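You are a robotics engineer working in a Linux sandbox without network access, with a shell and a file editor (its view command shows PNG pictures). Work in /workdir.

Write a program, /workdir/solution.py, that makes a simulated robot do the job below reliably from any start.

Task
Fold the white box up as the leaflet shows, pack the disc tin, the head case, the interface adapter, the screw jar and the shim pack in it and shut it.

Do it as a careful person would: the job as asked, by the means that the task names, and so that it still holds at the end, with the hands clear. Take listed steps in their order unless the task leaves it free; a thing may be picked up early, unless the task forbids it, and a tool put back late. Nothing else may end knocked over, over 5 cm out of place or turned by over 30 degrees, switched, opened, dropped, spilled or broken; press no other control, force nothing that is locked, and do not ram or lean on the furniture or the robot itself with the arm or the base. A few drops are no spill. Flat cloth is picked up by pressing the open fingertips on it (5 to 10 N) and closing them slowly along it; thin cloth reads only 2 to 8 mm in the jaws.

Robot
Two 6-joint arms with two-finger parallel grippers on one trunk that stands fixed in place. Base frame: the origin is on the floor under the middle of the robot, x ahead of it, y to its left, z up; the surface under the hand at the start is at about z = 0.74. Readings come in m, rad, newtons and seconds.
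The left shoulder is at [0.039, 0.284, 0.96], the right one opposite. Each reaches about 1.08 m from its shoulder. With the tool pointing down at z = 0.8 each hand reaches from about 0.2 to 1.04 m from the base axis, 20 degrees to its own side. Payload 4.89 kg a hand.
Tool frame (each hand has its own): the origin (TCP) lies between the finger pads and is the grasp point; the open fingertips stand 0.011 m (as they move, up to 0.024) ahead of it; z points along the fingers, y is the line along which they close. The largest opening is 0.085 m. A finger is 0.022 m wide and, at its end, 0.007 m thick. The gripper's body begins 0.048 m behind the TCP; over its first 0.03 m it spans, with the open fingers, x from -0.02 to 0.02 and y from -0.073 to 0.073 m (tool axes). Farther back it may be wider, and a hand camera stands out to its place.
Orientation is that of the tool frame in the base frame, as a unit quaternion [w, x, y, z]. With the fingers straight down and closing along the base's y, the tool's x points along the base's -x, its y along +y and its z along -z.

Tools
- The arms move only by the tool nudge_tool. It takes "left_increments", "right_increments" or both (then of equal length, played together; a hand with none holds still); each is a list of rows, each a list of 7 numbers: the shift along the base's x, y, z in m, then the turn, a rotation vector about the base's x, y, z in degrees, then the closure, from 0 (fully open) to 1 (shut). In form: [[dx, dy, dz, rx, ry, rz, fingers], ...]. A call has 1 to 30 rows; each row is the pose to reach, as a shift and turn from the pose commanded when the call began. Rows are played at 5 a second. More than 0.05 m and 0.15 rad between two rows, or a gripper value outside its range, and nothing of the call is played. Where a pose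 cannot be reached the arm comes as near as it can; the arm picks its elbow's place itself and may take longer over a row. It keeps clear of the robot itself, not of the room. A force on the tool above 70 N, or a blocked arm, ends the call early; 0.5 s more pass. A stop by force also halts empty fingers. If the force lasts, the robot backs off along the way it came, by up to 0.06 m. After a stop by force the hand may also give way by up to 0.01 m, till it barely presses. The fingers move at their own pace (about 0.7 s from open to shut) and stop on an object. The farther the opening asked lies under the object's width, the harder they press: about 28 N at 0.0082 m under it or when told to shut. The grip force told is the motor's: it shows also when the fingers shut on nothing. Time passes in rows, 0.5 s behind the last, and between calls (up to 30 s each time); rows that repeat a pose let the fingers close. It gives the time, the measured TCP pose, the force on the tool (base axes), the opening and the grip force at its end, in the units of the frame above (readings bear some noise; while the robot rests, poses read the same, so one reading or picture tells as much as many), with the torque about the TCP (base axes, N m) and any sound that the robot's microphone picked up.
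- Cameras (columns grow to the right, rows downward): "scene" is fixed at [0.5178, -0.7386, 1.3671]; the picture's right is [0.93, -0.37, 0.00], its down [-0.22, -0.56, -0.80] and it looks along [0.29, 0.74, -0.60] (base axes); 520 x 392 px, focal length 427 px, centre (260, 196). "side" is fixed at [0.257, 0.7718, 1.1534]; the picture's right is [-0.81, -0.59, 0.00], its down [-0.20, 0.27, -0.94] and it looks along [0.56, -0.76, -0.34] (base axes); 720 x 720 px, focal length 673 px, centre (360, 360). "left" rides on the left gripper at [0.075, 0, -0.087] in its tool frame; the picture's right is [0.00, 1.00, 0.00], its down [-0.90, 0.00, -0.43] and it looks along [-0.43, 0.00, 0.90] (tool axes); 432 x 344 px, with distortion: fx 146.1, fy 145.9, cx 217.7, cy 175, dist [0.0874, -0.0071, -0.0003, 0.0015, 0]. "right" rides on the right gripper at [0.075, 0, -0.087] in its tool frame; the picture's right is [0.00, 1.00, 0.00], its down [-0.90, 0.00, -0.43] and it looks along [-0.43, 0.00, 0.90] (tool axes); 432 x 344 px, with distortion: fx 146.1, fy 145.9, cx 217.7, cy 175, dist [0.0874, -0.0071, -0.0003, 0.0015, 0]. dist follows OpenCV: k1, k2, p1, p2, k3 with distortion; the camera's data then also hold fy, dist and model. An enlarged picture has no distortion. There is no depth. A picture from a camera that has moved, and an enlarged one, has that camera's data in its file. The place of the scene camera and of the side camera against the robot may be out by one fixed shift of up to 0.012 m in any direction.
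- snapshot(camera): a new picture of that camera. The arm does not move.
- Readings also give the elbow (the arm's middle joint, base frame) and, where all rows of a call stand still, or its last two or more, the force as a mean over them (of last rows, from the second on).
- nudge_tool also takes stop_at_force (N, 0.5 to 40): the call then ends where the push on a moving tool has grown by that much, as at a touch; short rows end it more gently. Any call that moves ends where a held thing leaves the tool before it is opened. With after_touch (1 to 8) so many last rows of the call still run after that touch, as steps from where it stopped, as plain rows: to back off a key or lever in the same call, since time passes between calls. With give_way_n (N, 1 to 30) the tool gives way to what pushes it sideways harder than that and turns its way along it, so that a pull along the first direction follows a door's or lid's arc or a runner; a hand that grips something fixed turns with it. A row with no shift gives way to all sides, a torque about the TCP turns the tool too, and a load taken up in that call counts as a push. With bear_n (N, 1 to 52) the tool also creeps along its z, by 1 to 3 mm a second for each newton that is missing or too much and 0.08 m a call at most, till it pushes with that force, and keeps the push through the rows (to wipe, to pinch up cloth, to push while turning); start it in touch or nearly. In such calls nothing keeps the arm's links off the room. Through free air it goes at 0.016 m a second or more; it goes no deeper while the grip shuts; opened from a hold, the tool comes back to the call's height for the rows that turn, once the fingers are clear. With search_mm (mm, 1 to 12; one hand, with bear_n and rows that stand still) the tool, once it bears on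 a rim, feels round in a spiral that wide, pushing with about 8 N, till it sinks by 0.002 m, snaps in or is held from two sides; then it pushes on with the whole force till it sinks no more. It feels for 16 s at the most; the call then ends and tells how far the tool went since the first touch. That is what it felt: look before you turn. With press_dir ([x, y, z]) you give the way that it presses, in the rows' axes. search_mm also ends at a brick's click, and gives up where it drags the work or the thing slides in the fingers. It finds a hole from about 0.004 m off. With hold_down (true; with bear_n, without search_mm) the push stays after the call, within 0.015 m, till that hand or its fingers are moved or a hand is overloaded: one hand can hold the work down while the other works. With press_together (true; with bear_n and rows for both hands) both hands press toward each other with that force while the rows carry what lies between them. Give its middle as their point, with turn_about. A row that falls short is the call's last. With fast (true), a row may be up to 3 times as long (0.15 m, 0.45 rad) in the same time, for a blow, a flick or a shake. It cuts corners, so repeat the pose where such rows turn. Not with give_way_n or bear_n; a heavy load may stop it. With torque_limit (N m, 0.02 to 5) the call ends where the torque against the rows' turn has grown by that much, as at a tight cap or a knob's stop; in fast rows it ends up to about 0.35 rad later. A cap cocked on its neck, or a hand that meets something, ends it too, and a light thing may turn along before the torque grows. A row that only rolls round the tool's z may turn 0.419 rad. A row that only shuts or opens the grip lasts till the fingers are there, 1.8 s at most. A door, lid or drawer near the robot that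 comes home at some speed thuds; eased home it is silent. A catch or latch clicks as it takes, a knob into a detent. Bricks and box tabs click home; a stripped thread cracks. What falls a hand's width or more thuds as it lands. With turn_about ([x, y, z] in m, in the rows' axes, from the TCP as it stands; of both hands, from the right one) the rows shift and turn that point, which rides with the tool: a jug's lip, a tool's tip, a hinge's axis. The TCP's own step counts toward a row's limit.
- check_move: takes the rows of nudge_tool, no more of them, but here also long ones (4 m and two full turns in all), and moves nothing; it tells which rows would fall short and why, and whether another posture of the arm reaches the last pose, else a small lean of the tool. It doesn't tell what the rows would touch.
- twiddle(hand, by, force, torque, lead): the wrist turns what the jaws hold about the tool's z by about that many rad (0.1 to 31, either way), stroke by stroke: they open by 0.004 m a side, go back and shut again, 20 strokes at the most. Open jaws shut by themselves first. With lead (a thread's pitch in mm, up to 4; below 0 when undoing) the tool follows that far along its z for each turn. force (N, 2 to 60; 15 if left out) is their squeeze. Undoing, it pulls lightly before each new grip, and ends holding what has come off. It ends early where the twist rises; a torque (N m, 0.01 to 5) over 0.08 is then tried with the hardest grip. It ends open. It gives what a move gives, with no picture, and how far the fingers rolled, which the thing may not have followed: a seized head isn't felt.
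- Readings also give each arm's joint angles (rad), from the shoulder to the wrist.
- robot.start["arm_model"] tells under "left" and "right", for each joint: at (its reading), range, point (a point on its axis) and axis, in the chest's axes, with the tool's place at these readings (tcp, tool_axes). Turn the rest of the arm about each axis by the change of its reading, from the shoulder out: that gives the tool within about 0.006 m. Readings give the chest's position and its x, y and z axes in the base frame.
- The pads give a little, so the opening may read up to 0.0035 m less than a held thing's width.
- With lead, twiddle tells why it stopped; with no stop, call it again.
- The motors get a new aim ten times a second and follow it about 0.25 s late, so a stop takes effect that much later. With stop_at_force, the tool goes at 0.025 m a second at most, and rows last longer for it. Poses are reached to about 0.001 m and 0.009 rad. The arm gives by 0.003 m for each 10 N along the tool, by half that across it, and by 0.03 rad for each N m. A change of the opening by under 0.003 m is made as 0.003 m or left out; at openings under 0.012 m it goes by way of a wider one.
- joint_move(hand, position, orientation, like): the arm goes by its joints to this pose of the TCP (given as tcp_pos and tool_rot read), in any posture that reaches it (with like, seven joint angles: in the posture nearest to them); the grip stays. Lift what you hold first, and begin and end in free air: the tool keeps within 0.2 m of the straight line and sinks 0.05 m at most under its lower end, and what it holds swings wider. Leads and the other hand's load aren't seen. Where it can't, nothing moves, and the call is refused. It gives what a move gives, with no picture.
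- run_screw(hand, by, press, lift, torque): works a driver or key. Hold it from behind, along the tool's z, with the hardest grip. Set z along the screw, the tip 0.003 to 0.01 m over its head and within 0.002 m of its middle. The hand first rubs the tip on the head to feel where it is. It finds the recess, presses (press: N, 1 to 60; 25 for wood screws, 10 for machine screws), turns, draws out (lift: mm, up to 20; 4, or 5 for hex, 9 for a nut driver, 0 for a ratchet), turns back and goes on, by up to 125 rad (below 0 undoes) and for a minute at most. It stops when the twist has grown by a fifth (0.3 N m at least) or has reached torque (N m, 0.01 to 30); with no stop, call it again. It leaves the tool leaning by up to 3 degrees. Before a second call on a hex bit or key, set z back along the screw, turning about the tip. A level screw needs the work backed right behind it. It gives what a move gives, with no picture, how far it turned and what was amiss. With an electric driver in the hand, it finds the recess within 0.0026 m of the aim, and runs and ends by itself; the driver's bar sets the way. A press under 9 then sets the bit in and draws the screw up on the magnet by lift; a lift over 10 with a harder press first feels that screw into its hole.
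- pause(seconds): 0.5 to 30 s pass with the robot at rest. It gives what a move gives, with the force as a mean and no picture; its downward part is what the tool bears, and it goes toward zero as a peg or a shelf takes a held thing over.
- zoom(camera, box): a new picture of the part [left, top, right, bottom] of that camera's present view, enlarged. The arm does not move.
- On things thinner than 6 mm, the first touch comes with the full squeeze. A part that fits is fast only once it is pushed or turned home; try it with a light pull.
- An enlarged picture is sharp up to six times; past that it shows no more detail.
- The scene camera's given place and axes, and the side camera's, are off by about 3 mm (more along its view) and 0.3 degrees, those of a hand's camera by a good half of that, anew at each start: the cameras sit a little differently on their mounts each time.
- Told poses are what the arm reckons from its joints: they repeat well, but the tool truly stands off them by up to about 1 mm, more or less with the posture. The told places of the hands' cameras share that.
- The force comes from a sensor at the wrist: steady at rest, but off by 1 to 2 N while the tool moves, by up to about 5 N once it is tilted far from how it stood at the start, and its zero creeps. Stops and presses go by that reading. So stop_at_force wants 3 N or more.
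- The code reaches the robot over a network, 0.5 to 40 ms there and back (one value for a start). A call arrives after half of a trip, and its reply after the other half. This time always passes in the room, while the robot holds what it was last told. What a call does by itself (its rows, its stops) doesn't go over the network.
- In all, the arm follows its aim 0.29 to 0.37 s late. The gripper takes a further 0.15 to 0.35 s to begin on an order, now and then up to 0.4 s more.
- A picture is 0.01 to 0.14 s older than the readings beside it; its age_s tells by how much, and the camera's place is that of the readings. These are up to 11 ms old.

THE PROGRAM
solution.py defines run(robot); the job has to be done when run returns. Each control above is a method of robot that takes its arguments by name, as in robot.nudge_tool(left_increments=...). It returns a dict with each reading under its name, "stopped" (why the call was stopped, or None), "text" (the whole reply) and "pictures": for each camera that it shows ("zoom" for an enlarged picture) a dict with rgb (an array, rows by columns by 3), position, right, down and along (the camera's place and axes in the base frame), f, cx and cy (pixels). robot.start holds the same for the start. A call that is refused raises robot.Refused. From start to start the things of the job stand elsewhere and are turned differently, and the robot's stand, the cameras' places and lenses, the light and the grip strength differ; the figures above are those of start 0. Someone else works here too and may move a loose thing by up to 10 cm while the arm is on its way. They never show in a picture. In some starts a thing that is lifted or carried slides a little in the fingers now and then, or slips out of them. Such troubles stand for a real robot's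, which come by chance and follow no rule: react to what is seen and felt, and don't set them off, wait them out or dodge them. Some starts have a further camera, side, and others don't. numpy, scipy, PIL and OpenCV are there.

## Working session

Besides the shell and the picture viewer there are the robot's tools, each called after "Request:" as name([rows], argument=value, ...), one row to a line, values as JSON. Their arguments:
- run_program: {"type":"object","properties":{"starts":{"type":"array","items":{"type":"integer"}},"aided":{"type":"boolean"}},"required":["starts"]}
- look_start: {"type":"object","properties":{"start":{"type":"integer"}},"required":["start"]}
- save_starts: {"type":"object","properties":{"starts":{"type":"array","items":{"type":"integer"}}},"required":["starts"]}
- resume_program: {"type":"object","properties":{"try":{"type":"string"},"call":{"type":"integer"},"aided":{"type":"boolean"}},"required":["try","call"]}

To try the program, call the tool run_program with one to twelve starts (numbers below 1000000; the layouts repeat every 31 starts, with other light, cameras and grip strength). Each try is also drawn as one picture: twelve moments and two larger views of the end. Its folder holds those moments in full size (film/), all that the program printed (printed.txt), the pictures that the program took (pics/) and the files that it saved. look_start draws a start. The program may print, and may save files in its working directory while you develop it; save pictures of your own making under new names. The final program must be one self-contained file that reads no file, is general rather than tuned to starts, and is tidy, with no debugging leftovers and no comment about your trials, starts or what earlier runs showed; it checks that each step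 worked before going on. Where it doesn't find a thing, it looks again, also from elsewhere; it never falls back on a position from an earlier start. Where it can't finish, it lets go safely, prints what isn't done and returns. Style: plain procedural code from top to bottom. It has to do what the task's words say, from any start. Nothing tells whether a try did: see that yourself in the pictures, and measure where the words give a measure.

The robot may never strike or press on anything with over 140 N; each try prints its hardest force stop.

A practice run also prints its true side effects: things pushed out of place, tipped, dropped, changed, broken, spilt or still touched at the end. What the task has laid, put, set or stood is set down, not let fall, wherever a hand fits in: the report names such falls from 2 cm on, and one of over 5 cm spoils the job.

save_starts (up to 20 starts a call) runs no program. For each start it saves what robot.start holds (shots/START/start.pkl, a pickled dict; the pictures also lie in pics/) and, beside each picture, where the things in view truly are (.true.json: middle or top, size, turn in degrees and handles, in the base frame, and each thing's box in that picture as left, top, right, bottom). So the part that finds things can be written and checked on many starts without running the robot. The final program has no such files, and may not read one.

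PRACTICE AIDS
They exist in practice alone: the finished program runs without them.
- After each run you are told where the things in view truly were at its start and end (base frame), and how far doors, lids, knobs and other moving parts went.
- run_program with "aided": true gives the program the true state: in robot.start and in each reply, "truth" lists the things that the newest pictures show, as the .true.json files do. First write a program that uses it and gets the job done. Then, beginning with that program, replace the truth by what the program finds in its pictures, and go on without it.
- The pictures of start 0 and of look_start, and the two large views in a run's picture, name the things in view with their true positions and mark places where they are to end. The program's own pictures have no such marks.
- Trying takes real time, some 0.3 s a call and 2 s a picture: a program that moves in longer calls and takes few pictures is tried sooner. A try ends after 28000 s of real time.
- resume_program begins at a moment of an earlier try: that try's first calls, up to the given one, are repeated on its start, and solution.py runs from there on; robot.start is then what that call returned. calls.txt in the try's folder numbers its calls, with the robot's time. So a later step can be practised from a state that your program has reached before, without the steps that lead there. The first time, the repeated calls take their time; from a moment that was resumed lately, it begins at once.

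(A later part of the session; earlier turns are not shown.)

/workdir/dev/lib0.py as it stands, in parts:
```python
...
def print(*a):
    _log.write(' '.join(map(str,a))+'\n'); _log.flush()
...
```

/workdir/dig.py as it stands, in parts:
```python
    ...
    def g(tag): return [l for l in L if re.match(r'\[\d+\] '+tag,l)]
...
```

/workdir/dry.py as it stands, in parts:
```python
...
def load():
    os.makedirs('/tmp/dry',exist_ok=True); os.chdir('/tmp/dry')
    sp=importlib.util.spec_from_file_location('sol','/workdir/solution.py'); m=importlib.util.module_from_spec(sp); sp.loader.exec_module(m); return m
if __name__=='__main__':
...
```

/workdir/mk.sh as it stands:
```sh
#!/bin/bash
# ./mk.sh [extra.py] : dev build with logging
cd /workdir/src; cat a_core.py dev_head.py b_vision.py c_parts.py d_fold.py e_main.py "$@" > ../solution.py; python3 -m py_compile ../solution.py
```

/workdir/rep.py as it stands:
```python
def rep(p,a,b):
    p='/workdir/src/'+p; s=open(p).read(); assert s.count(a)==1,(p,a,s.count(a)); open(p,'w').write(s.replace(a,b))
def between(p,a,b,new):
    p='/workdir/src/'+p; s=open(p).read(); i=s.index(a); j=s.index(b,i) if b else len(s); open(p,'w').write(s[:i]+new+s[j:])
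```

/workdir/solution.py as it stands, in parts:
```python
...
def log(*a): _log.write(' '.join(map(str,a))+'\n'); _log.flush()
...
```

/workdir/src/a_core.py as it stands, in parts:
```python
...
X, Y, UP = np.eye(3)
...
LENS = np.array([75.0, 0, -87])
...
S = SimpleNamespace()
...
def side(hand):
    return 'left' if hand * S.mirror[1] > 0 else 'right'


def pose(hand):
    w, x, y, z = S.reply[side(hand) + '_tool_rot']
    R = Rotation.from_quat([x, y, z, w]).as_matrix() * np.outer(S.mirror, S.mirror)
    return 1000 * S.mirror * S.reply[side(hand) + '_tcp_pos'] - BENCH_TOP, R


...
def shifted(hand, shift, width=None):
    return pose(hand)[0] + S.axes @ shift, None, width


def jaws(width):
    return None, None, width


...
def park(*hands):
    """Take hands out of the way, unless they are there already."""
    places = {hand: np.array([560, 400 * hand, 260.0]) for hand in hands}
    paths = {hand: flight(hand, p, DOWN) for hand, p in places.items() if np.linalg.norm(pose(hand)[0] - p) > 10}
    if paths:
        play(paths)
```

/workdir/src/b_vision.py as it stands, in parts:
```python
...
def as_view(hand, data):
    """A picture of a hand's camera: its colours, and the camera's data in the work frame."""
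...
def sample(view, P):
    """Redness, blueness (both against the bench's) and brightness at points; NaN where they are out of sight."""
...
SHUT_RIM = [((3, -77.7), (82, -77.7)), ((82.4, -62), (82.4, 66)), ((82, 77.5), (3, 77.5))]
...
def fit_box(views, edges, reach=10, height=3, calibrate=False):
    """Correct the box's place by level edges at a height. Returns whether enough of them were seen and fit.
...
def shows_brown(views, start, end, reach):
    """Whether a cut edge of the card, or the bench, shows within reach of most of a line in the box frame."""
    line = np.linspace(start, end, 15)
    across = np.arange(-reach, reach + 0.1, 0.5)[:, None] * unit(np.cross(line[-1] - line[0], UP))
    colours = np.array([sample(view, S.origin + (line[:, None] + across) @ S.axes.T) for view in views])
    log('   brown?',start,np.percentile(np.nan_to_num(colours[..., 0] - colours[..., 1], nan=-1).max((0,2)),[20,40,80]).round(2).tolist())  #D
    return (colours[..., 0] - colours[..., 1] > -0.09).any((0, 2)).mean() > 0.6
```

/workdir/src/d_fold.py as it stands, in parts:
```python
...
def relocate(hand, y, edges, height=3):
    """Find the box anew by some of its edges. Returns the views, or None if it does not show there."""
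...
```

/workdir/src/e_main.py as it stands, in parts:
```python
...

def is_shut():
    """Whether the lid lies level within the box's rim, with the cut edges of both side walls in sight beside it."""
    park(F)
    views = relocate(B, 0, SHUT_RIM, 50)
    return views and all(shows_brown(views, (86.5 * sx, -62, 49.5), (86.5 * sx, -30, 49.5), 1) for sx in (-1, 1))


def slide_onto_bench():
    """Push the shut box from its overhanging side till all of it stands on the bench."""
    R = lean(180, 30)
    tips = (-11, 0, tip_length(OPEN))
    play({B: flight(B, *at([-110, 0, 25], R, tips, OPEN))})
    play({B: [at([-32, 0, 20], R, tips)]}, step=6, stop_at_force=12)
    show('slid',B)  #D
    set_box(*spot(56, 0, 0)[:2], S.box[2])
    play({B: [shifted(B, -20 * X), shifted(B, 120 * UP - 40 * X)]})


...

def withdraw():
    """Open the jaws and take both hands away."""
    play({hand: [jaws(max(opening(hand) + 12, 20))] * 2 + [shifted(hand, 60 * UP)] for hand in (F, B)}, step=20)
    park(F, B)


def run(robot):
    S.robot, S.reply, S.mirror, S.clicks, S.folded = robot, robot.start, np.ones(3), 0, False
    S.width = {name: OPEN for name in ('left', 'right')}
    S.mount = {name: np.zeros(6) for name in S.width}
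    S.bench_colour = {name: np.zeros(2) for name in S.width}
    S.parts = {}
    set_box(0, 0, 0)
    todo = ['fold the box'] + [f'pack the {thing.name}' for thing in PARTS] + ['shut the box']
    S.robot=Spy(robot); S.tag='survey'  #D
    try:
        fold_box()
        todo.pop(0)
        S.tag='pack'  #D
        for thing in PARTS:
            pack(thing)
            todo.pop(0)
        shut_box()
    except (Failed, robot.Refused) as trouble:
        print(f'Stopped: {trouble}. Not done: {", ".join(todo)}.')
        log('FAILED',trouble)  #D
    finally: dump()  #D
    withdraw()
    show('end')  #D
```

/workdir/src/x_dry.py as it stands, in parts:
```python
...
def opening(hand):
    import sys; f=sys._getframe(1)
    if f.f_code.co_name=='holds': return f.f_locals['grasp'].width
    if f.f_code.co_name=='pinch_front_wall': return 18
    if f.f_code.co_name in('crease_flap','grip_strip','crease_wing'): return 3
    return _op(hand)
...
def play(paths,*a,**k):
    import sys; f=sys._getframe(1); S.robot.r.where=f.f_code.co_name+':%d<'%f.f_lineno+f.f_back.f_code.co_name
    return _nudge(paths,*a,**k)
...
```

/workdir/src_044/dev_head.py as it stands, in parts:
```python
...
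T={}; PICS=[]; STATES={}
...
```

```bash
cd /workdir && cat src/d_fold.py; cat dig.py
```

```text
# ---------------------------------------------------------------- helpers for folding

HOLD_POSE = {F: lean(-90, 20), B: lean(90, 20)}
OVER_FRONT_WALL = lean(-90, 36)
CREEP_S = 7
COVER = 5.5


def view_from_above(hand, y, spots=(-70, 70), roll=0, height=320):
    """Pictures across the box at some y, from above that place."""
    play({hand: flight(hand, *at((-10, y, height), turn(UP, roll) @ DOWN, LENS))})
    return look(hand, [spot(x, y, 0) for x in spots], 125)


def calibrate():
    """Look at the flat blank with each wrist rolled three ways, to learn how the cameras sit on the hands."""
    views = []
    for hand, y in ((F, -80), (B, 200)):
        park(-hand)
        for roll in (80, -80, 0):
            views += view_from_above(hand, y, roll=roll)
    found = fit_box(views, FRONT_EDGES + SIDE_EDGES + LID_EDGES, calibrate=True)
    show('calibrated %s %s %s %.2f'%(S.box,S.mount['left'],S.mount['right'],np.median(abs(S.fit[0]))))  #D
    return found


def relocate(hand, y, edges, height=3):
    """Find the box anew by some of its edges. Returns the views, or None if it does not show there."""
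    before = S.box
    for shift in (0, 25 * hand):
        views = view_from_above(hand, y + shift)
        for reach in (10, 25):
            if fit_box(views, edges, reach, height):
                show('relocated %s %d'%(S.box,len(S.fit[0])))  #D
                return views
            set_box(*before)
    return None


def look_at_lid():
    return require(relocate(B, 170, LID_EDGES), 'the box was lost from sight')


def look_at_front():
    return require(relocate(F, -130, FRONT_EDGES + LID_EDGES), 'the box was lost from sight')


def look_into_box():
    park(B)
    return require(relocate(F, -25, OPEN_RIM, 50), 'the box was lost from sight')


def hold(hand, P, R=None):
    """Press the box's floor on the bench with shut fingers, and keep pressing."""
    R = HOLD_POSE[hand] if R is None else R
    play({hand: [at(P + z * UP, R, lower_tip(R), SHUT) for z in (70, 22)]})
    play({hand: [at(P + UP, R, lower_tip(R))]}, step=6)
    play({hand: [jaws(None)] * 4}, bear_n=25, hold_down=True, press_dir=[0, 0, -1])
    show('held',hand)  #D
    require(force(hand)[2] > 12, 'the box could not be held down')


def front(degrees):
    return rise(-Y, degrees)


def back(degrees):
    return rise(Y, degrees)


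def on_lid(wall, lid, along, inward=0, x=0):
    """A point of the lid, with the back wall and the lid raised to these angles from the bench."""
    return np.array([x, 76.5, 1.5]) + 48 * back(wall) + along * back(lid) + inward * back(lid + 90)


def pushing(P, R, direction):
    """The waypoint at which shut fingertips, pushing in a direction, touch a panel at P."""
    P = P - direction * (max(TIP_CORNERS @ R.T @ direction) - 24 * R[:, 2] @ direction)
    P[2] = max(P[2], 5 + 24 * R[2, 2] - min(TIP_CORNERS @ R[2]))
    return at(P, R, width=SHUT)


def finger_at(P, R, width, which):
    """The waypoint that puts the inner edge of one fingertip (-1 or 1 along the tool's y) on P."""
    return at(P, R, (0, which * width / 2, tip_length(width)), width)


# ---------------------------------------------------------------- leaflet step 2: the side walls

def side_arc(outward, R, angles):
    """Shut fingertips that swing a side wall through some angles."""
    points = []
    for angle in angles:
        n = rise(outward, angle + 90)
        stand_off = 1.5 + max(TIP_CORNERS @ R.T @ n) - R @ upper_tip(R) @ n
        points.append(at(86.5 * outward + [0, 30, 1.5] + 36 * rise(outward, angle) - stand_off * n, R, upper_tip(R)))
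    return points


def crease_side(outward, R, start):
    """Fold a side wall far over and keep it there, so that it springs back to about upright."""
    play({B: side_arc(outward, R, np.linspace(start, 152, int((152 - start) / 8) + 2))}, step=10)
    wait(CREEP_S)
    show('side',B)  #D
    play({B: side_arc(outward, R, np.linspace(146, 60, 7)) + [at(130 * outward + [0, 30, 100], R, upper_tip(R))]})


def fold_far_side():
    """Tip the blank up by its overhang, so that a finger gets under the far side."""
    R, tipper = slant(55, 53), HOLD_POSE[F]
    play({F: flight(F, *at([-105, 0, 90], tipper, lower_tip(tipper), SHUT)),
          B: flight(B, *at([138, 30, 110], R, upper_tip(R), SHUT))})
    play({F: [at([-105, 0, 12], tipper, lower_tip(tipper))], B: [at([138, 30, 60], R, upper_tip(R))]})
    play({F: [at([-105, 0, -12], tipper, lower_tip(tipper))]}, step=5)
    show('seesaw',F)  #D
    play({B: [at([136, 30, 25], R, upper_tip(R)), at([118, 30, 20], R, upper_tip(R))]}, step=15)
    play({F: [at([-105, 0, 20], tipper, lower_tip(tipper))]}, step=8)
    hold(F, np.array([10, -40, 3]))
    set_box(*(S.box + [-3.5, 0, 0.7]))
    crease_side(X, R, 35)


def fold_near_side():
    R = slant(140, 48, -1)
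    play({B: flight(B, *at([-145, 30, 70], R, upper_tip(R), SHUT)) + [at([-145, 30, -16], R, upper_tip(R))]})
    crease_side(-X, R, -22)


def side_stands(views, sx):
    return shows_brown(views, (94 * sx, 45, 48), (94 * sx, 70, 48), 10)


def fold_sides():
    for _ in range(3):
        prepare()
        S.tag='cal'  #D
        if calibrate():
            S.tag='sides'  #D
            fold_far_side()
            views = relocate(B, 170, LID_EDGES)
            if views and side_stands(views, 1):
                break
    else:
        raise Failed('the far side wall did not fold up')
    for _ in range(2):
        fold_near_side()
        if side_stands(look_at_lid(), -1):
            return
    raise Failed('the near side wall did not fold up')


# ---------------------------------------------------------------- leaflet step 3: the ears

def fold_ear(hand, sx, over, seconds):
    """Push the ear at the hand's end of a side wall round, low down, where the wall does not give way."""
    start, up_wall, inward = slant(hand * (90 - 45 * sx), 35, sx), rise(sx * X, 82), rise(sx * X, 172)

    def way(angle, lift=0):
        a = np.radians(angle)
        along, n = hand * Y * np.cos(a) + inward * np.sin(a), inward * np.cos(a) - hand * Y * np.sin(a)
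        P = np.array([sx * 86.5, hand * 73.2, 1.5 + lift]) + 10 * up_wall + 40 * along - 1.5 * n
        return pushing(P, blend(start, DOWN, np.clip((angle - 20) / 70, 0, 1)), n)

    play({hand: flight(hand, *way(-35, 75), height=100) + [way(-35)]})
    play({hand: [way(angle) for angle in np.r_[-20:50:10, 52:over:12, over]]}, step=12)
    wait(seconds)
    show('ear',hand)  #D
    play({hand: [way(angle) for angle in (125, 100, 75, 55)] + [way(55, 70)]}, step=30)


def fold_ears(hand, over, seconds):
    left = [-hand, hand]
    for _ in range(2):
        for sx in left:
            fold_ear(hand, sx, over, seconds)
        views = look_at_lid() if hand == B else look_at_front()
        left = [sx for sx in left if not shows_brown(views, (52 * sx, 73 * hand, 46), (76 * sx, 73 * hand, 46), 11)]
        if not left:
            return
    raise Failed('an ear did not fold in')


def hold_with_back_hand():
    P = np.array([20, 48, 3])
    play({B: flight(B, *at(P + 100 * UP, HOLD_POSE[B], width=SHUT), height=130)})
    hold(B, P)


def change_holder():
    """Let B hold the box, to free F for the front."""
    hold_with_back_hand()
    play({F: [shifted(F, 80 * UP)]})
    look_at_front()


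# ---------------------------------------------------------------- leaflet steps 4 and 5: the double front wall

def strip_way(wall, curl, reach=26, out=0, width=None):
    """The jaws on the inner wall, from the overhanging side, with the front wall raised and the rest curled over."""
    along, n = front(wall + curl), front(wall + curl + 90)
    P = np.array([-65 - out, -76.7, 1.5]) + 48 * front(wall) + 6.8 * front(wall + curl - min(13, curl / 6)) + reach * along
    return at(P, orient(X - 0.36 * along - 0.47 * max(0, 1 - (wall + curl) / 56) * n, -along), width=width)


def strip_path(*corners, width=None):
    """Waypoints through corners of (wall, curl) or (wall, curl, reach)."""
    return [strip_way(*point, width=width) for a, b in zip(corners, corners[1:])
            for point in np.linspace(a, b, int(max(abs(np.subtract(b, a))) / 7.5) + 2)[1:]]


def grip_strip():
    play({F: [jaws(SHUT)] * 4})
    show('gripped',F)  #D
    require(0.8 < opening(F) < 8, 'the front wall could not be gripped')


def crease_front_wall():
    """Take the front strip where it overhangs, raise the wall and curl the inner wall over it.

    Either of the two creases at the wall's top may take the whole bend, so the jaws cover the inner one at first.
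    """
    p, R, width = strip_way(0, 0, out=40, width=27)
    play({F: [at([-100, -160, 200], DOWN, width=width), (p + 70 * UP, R, None), (p, R, None), strip_way(0, 0)]})
    show('fork',F)  #D
    play({F: strip_path((0, 0), (50, 0)) + strip_path((50, 0, 26), (92, 0, 26), (70, 0, 26), (56, 0, COVER), width=13)}, step=12)
    grip_strip()
    play({F: strip_path((56, 0, COVER), (62, 68, COVER), (60, 50, COVER))}, step=12)
    show('covered',F)  #D
    play({F: [jaws(13)] * 2 + strip_path((60, 50, COVER), (60, 50, 26))}, step=12)
    grip_strip()
    play({F: strip_path((60, 50), (45, 78), (20, 112), (8, 140))}, step=12)
    wait(5)
    show('creased %.1f'%((pose(F)[0] - strip_way(8, 140)[0]) @ S.axes[:, 1]),F)  #D
    play({F: strip_path((8, 140), (30, 88)) + [jaws(30)] * 3 + [strip_way(30, 88, out=55)]}, step=20)
    show('let go',F)  #D


def close_front_wall():
    """Raise the front wall with one finger and roll the inner wall down behind it with the other.

    A front wall that is pushed past upright wedges between the side walls, so it is kept a little short of that.
    """
    def way(y, z, tilt, width):
        return finger_at([0, y, z], turn(X, tilt) @ DOWN, width, -1)

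    def vee(curl, short):
        inner = (np.array([0, -76.7, 49.5]) + 6.8 * front(90 + min(curl, 90))
                 + np.interp(curl, [100, 125, 140], [23, 28, 38]) * front(90 + curl)
                 + np.interp(curl, [64, 90, 120, 135], [-1.5, 2.5, 2.5, 0]) * front(180 + curl))
        outer = np.array([0, -76.7 - np.interp(curl, [118, 135], [short, 0]), np.interp(curl, [64, 90, 120, 140], [34, 31, 28, 19])])
        span = inner - outer
        return way(*outer[1:], np.degrees(np.arctan2(span[2], span[1])), np.linalg.norm(span))

    play({F: [shifted(F, 80 * UP, OPEN), way(-150, 60, 40, OPEN), way(-135, 14, 40, OPEN)]})
    raising = [way(*(np.array([0, -76.7, 1.5]) + 33 * front(a) - 0.5 * front(a + 90))[1:], np.interp(a, [54, 87], [40, 52]), OPEN)
               for a in (30, 42, 54, 64, 72, 80, 84)]
    play({F: raising + [way(-80.5, 34, 52, width) for width in range(80, 54, -5)]}, step=8)
    for short in (3.5, 5, 2, 6.5):
        play({F: [way(-79 - short, 34, 52, width) for width in (50, 45)] + [vee(60, short)]}, step=8)
        show('nested',F)  #D
        curl = 60
        while curl < 118 and force(F)[2] < 16:
            play({F: [vee(curl + more, short) for more in (7, 14, 20)]}, step=6)
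            curl += 20
            show('close %d'%curl,F)  #D
        if force(F)[2] < 16:
            break
        play({F: [vee(angle, short + 2) for angle in range(curl - 10, 59, -10)]}, step=8)
    else:
        raise Failed('the inner wall jammed')
    for curls in ((124, 129), (133, 137, 140)):
        play({F: [vee(curl, short) for curl in curls]}, step=6)
        show('close %d'%curls[-1],F)  #D
    play({F: [way(-78.5, z, 0, 33) for z in (15, 10, 5.5)]}, step=6)
    show('low',F,B)  #D
    play({B: [shifted(B, 30 * Y + 90 * UP)]})
    for widths in ((29, 26), (22, 19), (16, 13), (10, 6)):
        play({F: [way(min(-78.5, -73.3 - width / 2), np.interp(width, [10, 28], [8.5, 5.5]), 0, width)
                  for width in widths]}, step=6)
    play({F: [jaws(SHUT)] * 3})
    show('pinched',F)  #D


def pinch_front_wall():
    """Keep pinching while the creases give way. If the grip is too weak, hold the box and pull as well."""
    for _ in range(5):
        if opening(F) > 11:
            wait(2)
    if opening(F) > 11:
        hold_with_back_hand()
        for _ in range(4):
            if opening(F) > 11:
                play({F: [shifted(F, -2 * Y)] * 8})
        play({B: [shifted(B, 30 * Y + 90 * UP)]})
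    show('pinch end',F)  #D
    pinched = 6 < opening(F) < 21
    play({F: [jaws(34 if pinched else OPEN)] * 3 + [shifted(F, 22 * Y + 10 * UP, OPEN)] * 3
          + [shifted(F, 22 * Y + 90 * UP), shifted(F, 130 * UP - 100 * Y)]})
    require(pinched, 'the inner wall did not roll over')


def lock_tabs():
    """Squeeze the foot of the double wall between both hands till its two tabs click into their slots."""
    inner, outer = lean(90, 15), lean(-90, 35)

    def both(x, y_inner, y_outer, lift=0):
        return {B: [at([x, y_inner, 11 + lift], inner, upper_tip(inner), SHUT)],
                F: [at([x, y_outer, 15 + lift], outer, upper_tip(outer), SHUT)]}

    for x in (0, 30, -30):
        if S.clicks >= 2:
            break
        look_at_lid()
        play({hand: flight(hand, *points[0], height=130) for hand, points in both(x, -20, -100, 70).items()})
        play(both(x, -20, -92))
        play(both(x, -54, -81), step=10)
        idle = force(B)[1] - force(F)[1]
        for step in range(8):
            play(both(x, -60 - 3 * step, min(-79 + 1.3 * step, -73)), step=2)
            show('squeeze %d'%S.clicks,F,B)  #D
            if force(B)[1] - force(F)[1] - idle > (40 if S.clicks >= 2 else 66):
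                break
        play(both(x, -50, -92))
        play(both(x, -40, -120, 90))
    require(S.clicks, 'the tabs did not click into their slots')


def press_tabs_home():
    look_at_lid()
    play({F: flight(F, *at([0, -73.3, 62], DOWN, width=SHUT), height=130)})
    play({F: [at([0, -73.3, 52], DOWN)]}, step=3)
    play({F: [jaws(None)] * 12}, bear_n=20, press_dir=[0, 0, -1])
    show('wall top',F)  #D
    height = pose(F)[0][2] - TIP[2]
    play({F: [shifted(F, 40 * UP)]})
    require(45 < height < 54, 'the front wall does not stand as it should')


# ---------------------------------------------------------------- leaflet steps 6 and 7: back wall, lid, flap, wings

LID_REST = 51, 100


def lid_way(lid, out=0):
    """Shut fingertips under the lid when it is raised to an angle; they come from its overhanging wing."""
    R = lean(np.interp(lid, [30, 100], [112, 90]), np.interp(lid, [55, 100, 170], [60, 58, 25]))
    P = on_lid(min(lid - np.clip(lid / 3, 0, 8), 90), lid, np.interp(lid, [0, 40, 120], [108, 100, 125]),
               -np.interp(lid, [0, 30, 100], [29, 14, 10]), np.interp(lid, [85, 115], [-100, 0]))
    return at(P + out * np.array([-0.8, 0.6, 0]), R, width=SHUT)


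def get_under_lid():
    p, R, _ = lid_way(-2, 42)
    play({B: [(p + 140 * UP, R, SHUT), (p, R, None), lid_way(-1)]})


def hold_over_front_wall():
    P = np.array([0, -14, 3])
    play({F: flight(F, *at(P + 90 * UP, OVER_FRONT_WALL, width=SHUT), height=130)})
    hold(F, P, OVER_FRONT_WALL)


def leave_over_front_wall():
    p, R = pose(F)
    play({F: [(p - 100 * R[:, 2], None, None), at([0, -190, 130], OVER_FRONT_WALL)]})


def tuck_flap(lid_pose):
    """B lowers the lid; F turns the flap in so that it passes behind the front wall. Returns whether it did."""
    R = lean(-90, 50)

    def finger(y, z=70):
        return at([0, y, z], R, upper_tip(R), SHUT)

    play({F: [finger(-130, 100), finger(-85)]})
    play({B: [lid_pose(lid) for lid in (154, 158, 161)]}, step=12)
    show('flap above',B)  #D
    play({F: [finger(-63.5)]}, step=6)
    show('flap in',F)  #D
    blocked = play({B: [lid_pose(166.5)]}, step=5, stop_at_force=15)
    show('flap down',F,B)  #D
    play({F: [finger(-90, 75), finger(-160, 130)]})
    return not blocked


def raise_back_wall():
    get_under_lid()
    play({B: [lid_way(lid) for lid in range(4, 89, 4)]}, step=20)
    show('plate up',B)  #D
    play({B: [lid_way(lid) for lid in range(80, 19, -10)] + [lid_way(20, 60)]}, step=30)
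    show('plate rest',B)  #D


def crease_flap():
    """Take the flap from above, bend it up, and press it flat on the lid with the bench behind it."""
    def way(lid, flap, out=0, width=None):
        return at(on_lid(lid, lid, 143.1) + (22 + out) * back(lid + flap), orient(-back(lid + flap), -X), width=width)

    def press(flap, width, lift=0):
        P = on_lid(0, 0, 143.1) + np.interp(flap, [108, 150], [24, 31]) * back(flap) - 1.5 * back(flap + 90)
        P[2] = max(P[2], 6.5)
        tilt = min(18, np.degrees(np.arcsin((P[2] - 6.5) / 70)))
        return finger_at(P + lift * UP, turn(X, tilt) @ DOWN, width, 1)

    play({B: [shifted(B, 80 * (Y + UP), OPEN), way(32, 0, 60), way(32, 0)]})
    play({B: [way(32, 0, width=SHUT)] * 3})
    show('flap grip',B)  #D
    require(0.8 < opening(B) < 8, 'the flap could not be gripped')
    play({B: [way(np.interp(flap, [0, 90], [32, 0.3]), flap) for flap in np.linspace(0, 108, 19)]}, step=15)
    show('flap up',B)  #D
    play({B: [press(108, width) for width in range(10, 65, 6)]})
    play({B: [press(flap, 64) for flap in range(112, 167, 6)]})
    wait(CREEP_S)
    show('flap pressed',B)  #D
    play({B: [press(flap, 64) for flap in range(156, 99, -14)] + [press(100, 64, 110)]})
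    require(shows_brown(view_from_above(B, 200, [0]), (-30, 292, 0), (30, 292, 0), 2), 'the flap did not stay bent')
    show('flap rest')  #D


def crease_lid():
    """Swing the lid down on the box once, so that back wall and lid stay up afterwards."""
    get_under_lid()
    play({B: [lid_way(lid) for lid in (*range(4, 123, 4), 122)]}, step=20)
    show('lid up',B)  #D
    leave_over_front_wall()
    play({B: [lid_way(lid) for lid in range(126, 155, 4)]}, step=20)
    if tuck_flap(lambda lid: lid_way(lid + 2)):
        play({B: [lid_way(lid) for lid in range(170, 179, 2)]}, step=20)
    wait(CREEP_S)
    show('lid down',B)  #D
    p, R, _ = lid_way(100)
    play({B: [lid_way(lid) for lid in range(164, 99, -8)] + [(p + S.axes @ [0, 120, -20], None, None)]}, step=20)
    views = view_from_above(B, 200, [0])
    require(shows_brown(views, (-30, 150, 0), (30, 150, 0), 2), 'the lid did not stay up')


def crease_wing(sx):
    """Take a wing loosely from above and turn it in."""
    def way(angle, width=None, lift=0):
        along = sx * X * np.cos(np.radians(angle)) + back(LID_REST[1] + 90) * np.sin(np.radians(angle))
        return at(on_lid(*LID_REST, 98 + lift, 0, sx * 82.2) + 31 * along, orient(-back(LID_REST[1]), -sx * along), width=width)

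    play({B: flight(B, *way(0, 60, 80), height=270) + [way(0)]})
    play({B: [way(0, width=SHUT)] * 3})
    show('wing grip',B)  #D
    require(0.8 < opening(B) < 8, 'a wing could not be gripped')
    play({B: [way(0, 8.5)] * 3 + [way(angle) for angle in np.linspace(0, 84, 11)]})
    wait(3)
    show('wing',B)  #D
    play({B: [way(angle) for angle in np.linspace(84, 48, 5)] + [way(48, 21)] * 2 + [way(48, None, 80)]})
    show('wing rest',B)  #D


def fold_box():
    fold_sides()
    S.tag='ears'  #D
    fold_ears(B, 168, 5)
    change_holder()
    fold_ears(F, 152, 3)
    S.tag='front'; S.hide=('back','ear','side')  #D
    S.clicks = 0
    crease_front_wall()
    close_front_wall()
    pinch_front_wall()
    lock_tabs()
    press_tabs_home()
    S.tag='lid'; S.hide=('front','side','inner','top','ear')  #D
    hold_over_front_wall()
    raise_back_wall()
    crease_flap()
    crease_lid()
    S.tag='walls'  #D
    look_into_box()
    hold_over_front_wall()
    for sx in (-1, 1):
        crease_wing(sx)
    park(B)
    leave_over_front_wall()
    S.folded = True
"""dig.py RUN : one digest per start of a dev run"""
import sys,glob,re
for d in sorted(glob.glob('/workdir/runs/%s_*'%sys.argv[1])):
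    L=open(d+'/log.txt').read().split('\n'); out=[]
    def g(tag): return [l for l in L if re.match(r'\[\d+\] '+tag,l)]
    def fz(l): return [list(map(int,m.split())) for m in re.findall(r' F\[([-\d ]+)\] w',l)]
    def ang(l,k): m=re.search(r'[ ,]'+k+r' (-?\d+\??)',l); return m.group(1) if m else '-'
    out.append('surveys %d'%sum(l.startswith('survey') for l in L))
    out.append('clamp '+','.join(l.split()[2] for l in g('clamped')))
    out.append('crease '+','.join(ang(l,'WaTo')+'/'+ang(l,'InWa') for l in g('creased')))
    out.append('nest '+','.join(ang(l,'FrWa') for l in g('nested')))
    out.append('closeFz '+','.join(str(fz(l)[0][2]) for l in g('close')))
    out.append('pinch '+','.join(re.search(r'w([\d.]+) g(\d+)',l).group(0) for l in g('pinch')))
    out.append('squeeze %d'%len(g('squeeze')))
    out.append('top '+','.join(ang(l,'WaTo') for l in g('wall top')))
    out.append('flapabove '+','.join(ang(l,'Li') for l in g('flap above')))
    out.append('flapdownFz '+','.join(str(fz(l)[-1][2]) for l in g('flap down')))
    out.append('wingF '+','.join('%.1f'%float(l.split()[-1]) for l in L if 'wing force' in l))
    out.append('seat '+','.join(ang(l,'LeLiWi')+'/'+ang(l,'RiLiWi')+'/'+ang(l,'Li') for l in g('wings left')))
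    out.append('pushmax %d'%max([max(map(abs,fz(l)[0])) for l in g('push')]+[0]))
    out.append('low '+','.join(l.split()[2] for l in g('lowered')))
    e=[]
    for l in g('(relocated|calibrated)'):
        v=re.findall(r'\[([-\d. ]+)\]',l); a=list(map(float,v[1].split())); b=list(map(float,v[-1].split()))
        if len(v)>2: e.append([x-y for x,y in zip(a,b)])
    if e: out.append('err x%.1f..%.1f y%.1f..%.1f'%(min(x[0] for x in e),max(x[0] for x in e),min(x[1] for x in e),max(x[1] for x in e)))
    b=[float(re.findall(r'\[([-\d.e, ]+)\]',l)[-1].split(',')[1]) for l in L if 'brown?' in l]; out.append('brown '+','.join('%.2f'%x for x in b if x<0.03))
    out.append('short %d'%sum('out of reach' in l for l in L)); out.append('edge '+[l for l in L if l.startswith('survey')][-1].split()[-1])
    print(d.split('/')[-1],' | '.join(out))
    for l in L:
        if 'out of reach' in l: continue
        if re.search(r'missed|FAILED|None|moved|heard|blocked|other arm',l) and 'click' not in l or ('  # ' in l and 'as much as was asked' not in l and 'held thing left' not in l and 'click' not in l): print('     ',l[:170])
```

```bash
cd /workdir && cat > t7.py <<'E'
import sys,glob,pickle,numpy as np,os
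os.chdir('/tmp')
src=''.join(open('/workdir/src/'+f).read() for f in ('a_core.py','dev_head.py','b_vision.py','c_parts.py','d_fold.py','e_main.py'))
exec(src)
for d in sorted(sum([glob.glob('/workdir/runs/%s_*'%a) for a in sys.argv[1:]],[])):
    P=pickle.load(open(d+'/pics.pkl','rb')); ST=pickle.load(open(d+'/states.pkl','rb'))
    Z=[e for e in P if e['k']=='zoom' and e['tag'] in('shut','res')]
    for a,b in zip(Z,Z[1:]):
        if b['n']!=a['n']+1 or b['n'] not in ST: continue
        vars(S).update(ST[b['n']]); S.reply=b['reply']
        if a['kw']['camera']!=side(B): continue
        lens=S.axes.T@(pose(B)[0]+pose(B)[1]@LENS-S.origin)
        if abs(lens[1])>40: continue
        views=[as_view(B,e['reply']['pictures']['zoom']) for e in (a,b)]
        if not ST[b['n']].get('folded'): continue
        fit_box(views,SHUT_RIM,10,50)
        out=[]
        for y in (80,82,84,87,90):
            line=np.linspace((10,y,49.5),(60,y,49.5),15)
            c=np.array([sample(v,S.origin+line[:,None]@S.axes.T) for v in views])
            out.append(np.percentile(np.nan_to_num(c[...,0]-c[...,1],nan=-1).max((0,2)),40))
        print(d[-12:],b['n'],'lid',b['truth']['white box lid']['now'],np.round(out,2).tolist())
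E
python3 t7.py 053 054 052 051 2>&1 | tail -50
```

```text
/053_start11 411 lid 91.9 [-0.0, 0.0, -0.01, -0.01, -0.01]
/053_start15 449 lid 91.8 [-0.01, -0.01, -0.01, -0.01, -0.01]
/053_start19 422 lid 91.9 [-0.02, -0.01, -0.02, -0.02, -0.01]
/053_start23 437 lid 92.1 [-0.02, -0.02, -0.02, -0.02, -0.01]
/053_start24 410 lid 92.1 [-0.02, -0.0, -0.01, -0.0, -0.01]
/053_start25 432 lid 91.4 [-0.02, -0.02, -0.02, -0.01, -0.01]
/053_start28 463 lid 91.7 [-0.02, -0.02, -0.02, -0.02, -0.01]
s/053_start8 407 lid 91.4 [-0.01, -0.01, -0.02, -0.01, -0.01]
/054_start28 146 lid 56.6 [-0.24, -0.24, -0.24, -0.24, -0.24]
/054_start28 182 lid 58.9 [-0.24, -0.24, -0.24, -0.24, -0.24]
/054_start28 218 lid 58.7 [-0.24, -0.24, -0.24, -0.24, -0.24]
/054_start28 226 lid 56.6 [-0.24, -0.24, -0.24, -0.24, -0.24]
```

```bash
cd /workdir && python3 - <<'E'
from rep import *
between('e_main.py','def is_shut():','def slide_onto_bench():','''def is_shut():
    """Whether the lid lies within the box's rim: the side walls' cut edges show beside it and the bench behind it."""
    park(F)
    views = relocate(B, 0, SHUT_RIM, 50)
    lines = [((86.5 * sx, -62, 49.5), (86.5 * sx, -30, 49.5)) for sx in (-1, 1)] + [((10, 84, 49.5), (60, 84, 49.5))]
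    return views and all(shows_brown(views, start, end, 1) for start, end in lines)


''')
between('e_main.py','def withdraw():','def run(robot):','''def withdraw():
    """Open the jaws and take both hands away."""
    try:
        play({hand: [jaws(max(opening(hand) + 12, 20))] * 2 + [shifted(hand, 60 * UP)] for hand in (F, B)}, step=20)
        park(F, B)
    except S.robot.Refused as trouble:
        print(f'The hands could not be taken away: {trouble}.')


''')
s=open('dig.py').read()
s=s.replace("""out.append('wingF '+','.join('%.1f'%float(l.split()[-1]) for l in L if 'wing force' in l))""","""out.append('lag '+','.join(l.split()[2] for l in g('lag')))""")
open('dig.py','w').write(s)
E
sed -n '/^def is_shut/,/^def slide/p;/^def withdraw/,/^def run/p' src/e_main.py; rm -f src/_res.py; ./mk.sh
```

```text
def is_shut():
    """Whether the lid lies within the box's rim: the side walls' cut edges show beside it and the bench behind it."""
    park(F)
    views = relocate(B, 0, SHUT_RIM, 50)
    lines = [((86.5 * sx, -62, 49.5), (86.5 * sx, -30, 49.5)) for sx in (-1, 1)] + [((10, 84, 49.5), (60, 84, 49.5))]
    return views and all(shows_brown(views, start, end, 1) for start, end in lines)


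def slide_onto_bench():
def withdraw():
    """Open the jaws and take both hands away."""
    try:
        play({hand: [jaws(max(opening(hand) + 12, 20))] * 2 + [shifted(hand, 60 * UP)] for hand in (F, B)}, step=20)
        park(F, B)
    except S.robot.Refused as trouble:
        print(f'The hands could not be taken away: {trouble}.')


def run(robot):
```

```bash
cd /workdir
cat > final.py <<'E'
"""final.py : build the final solution.py (no dev code)"""
import re,py_compile
out=[]
for f in ('a_core','b_vision','c_parts','d_fold','e_main'):
    out+=[l for l in open('/workdir/src/%s.py'%f).read().split('\n')[:-1] if not l.rstrip().endswith('#D')]
s='\n'.join(out)+'\n'
assert not re.search(r'\b(log|show|dump|Spy|true_box)\(',s.replace('np.log(','')) and 'S.tag' not in s and 'S.fit' not in s and 'S.hide' not in s
open('/workdir/solution.py','w').write(s); py_compile.compile('/workdir/solution.py',doraise=True)
print(len(out),'lines; longest',max(map(len,out)))
E
python3 final.py; python3 -m pyflakes solution.py 2>&1 | head; ./mk.sh
```

```text
1505 lines; longest 133
python3.13: No module named pyflakes
```

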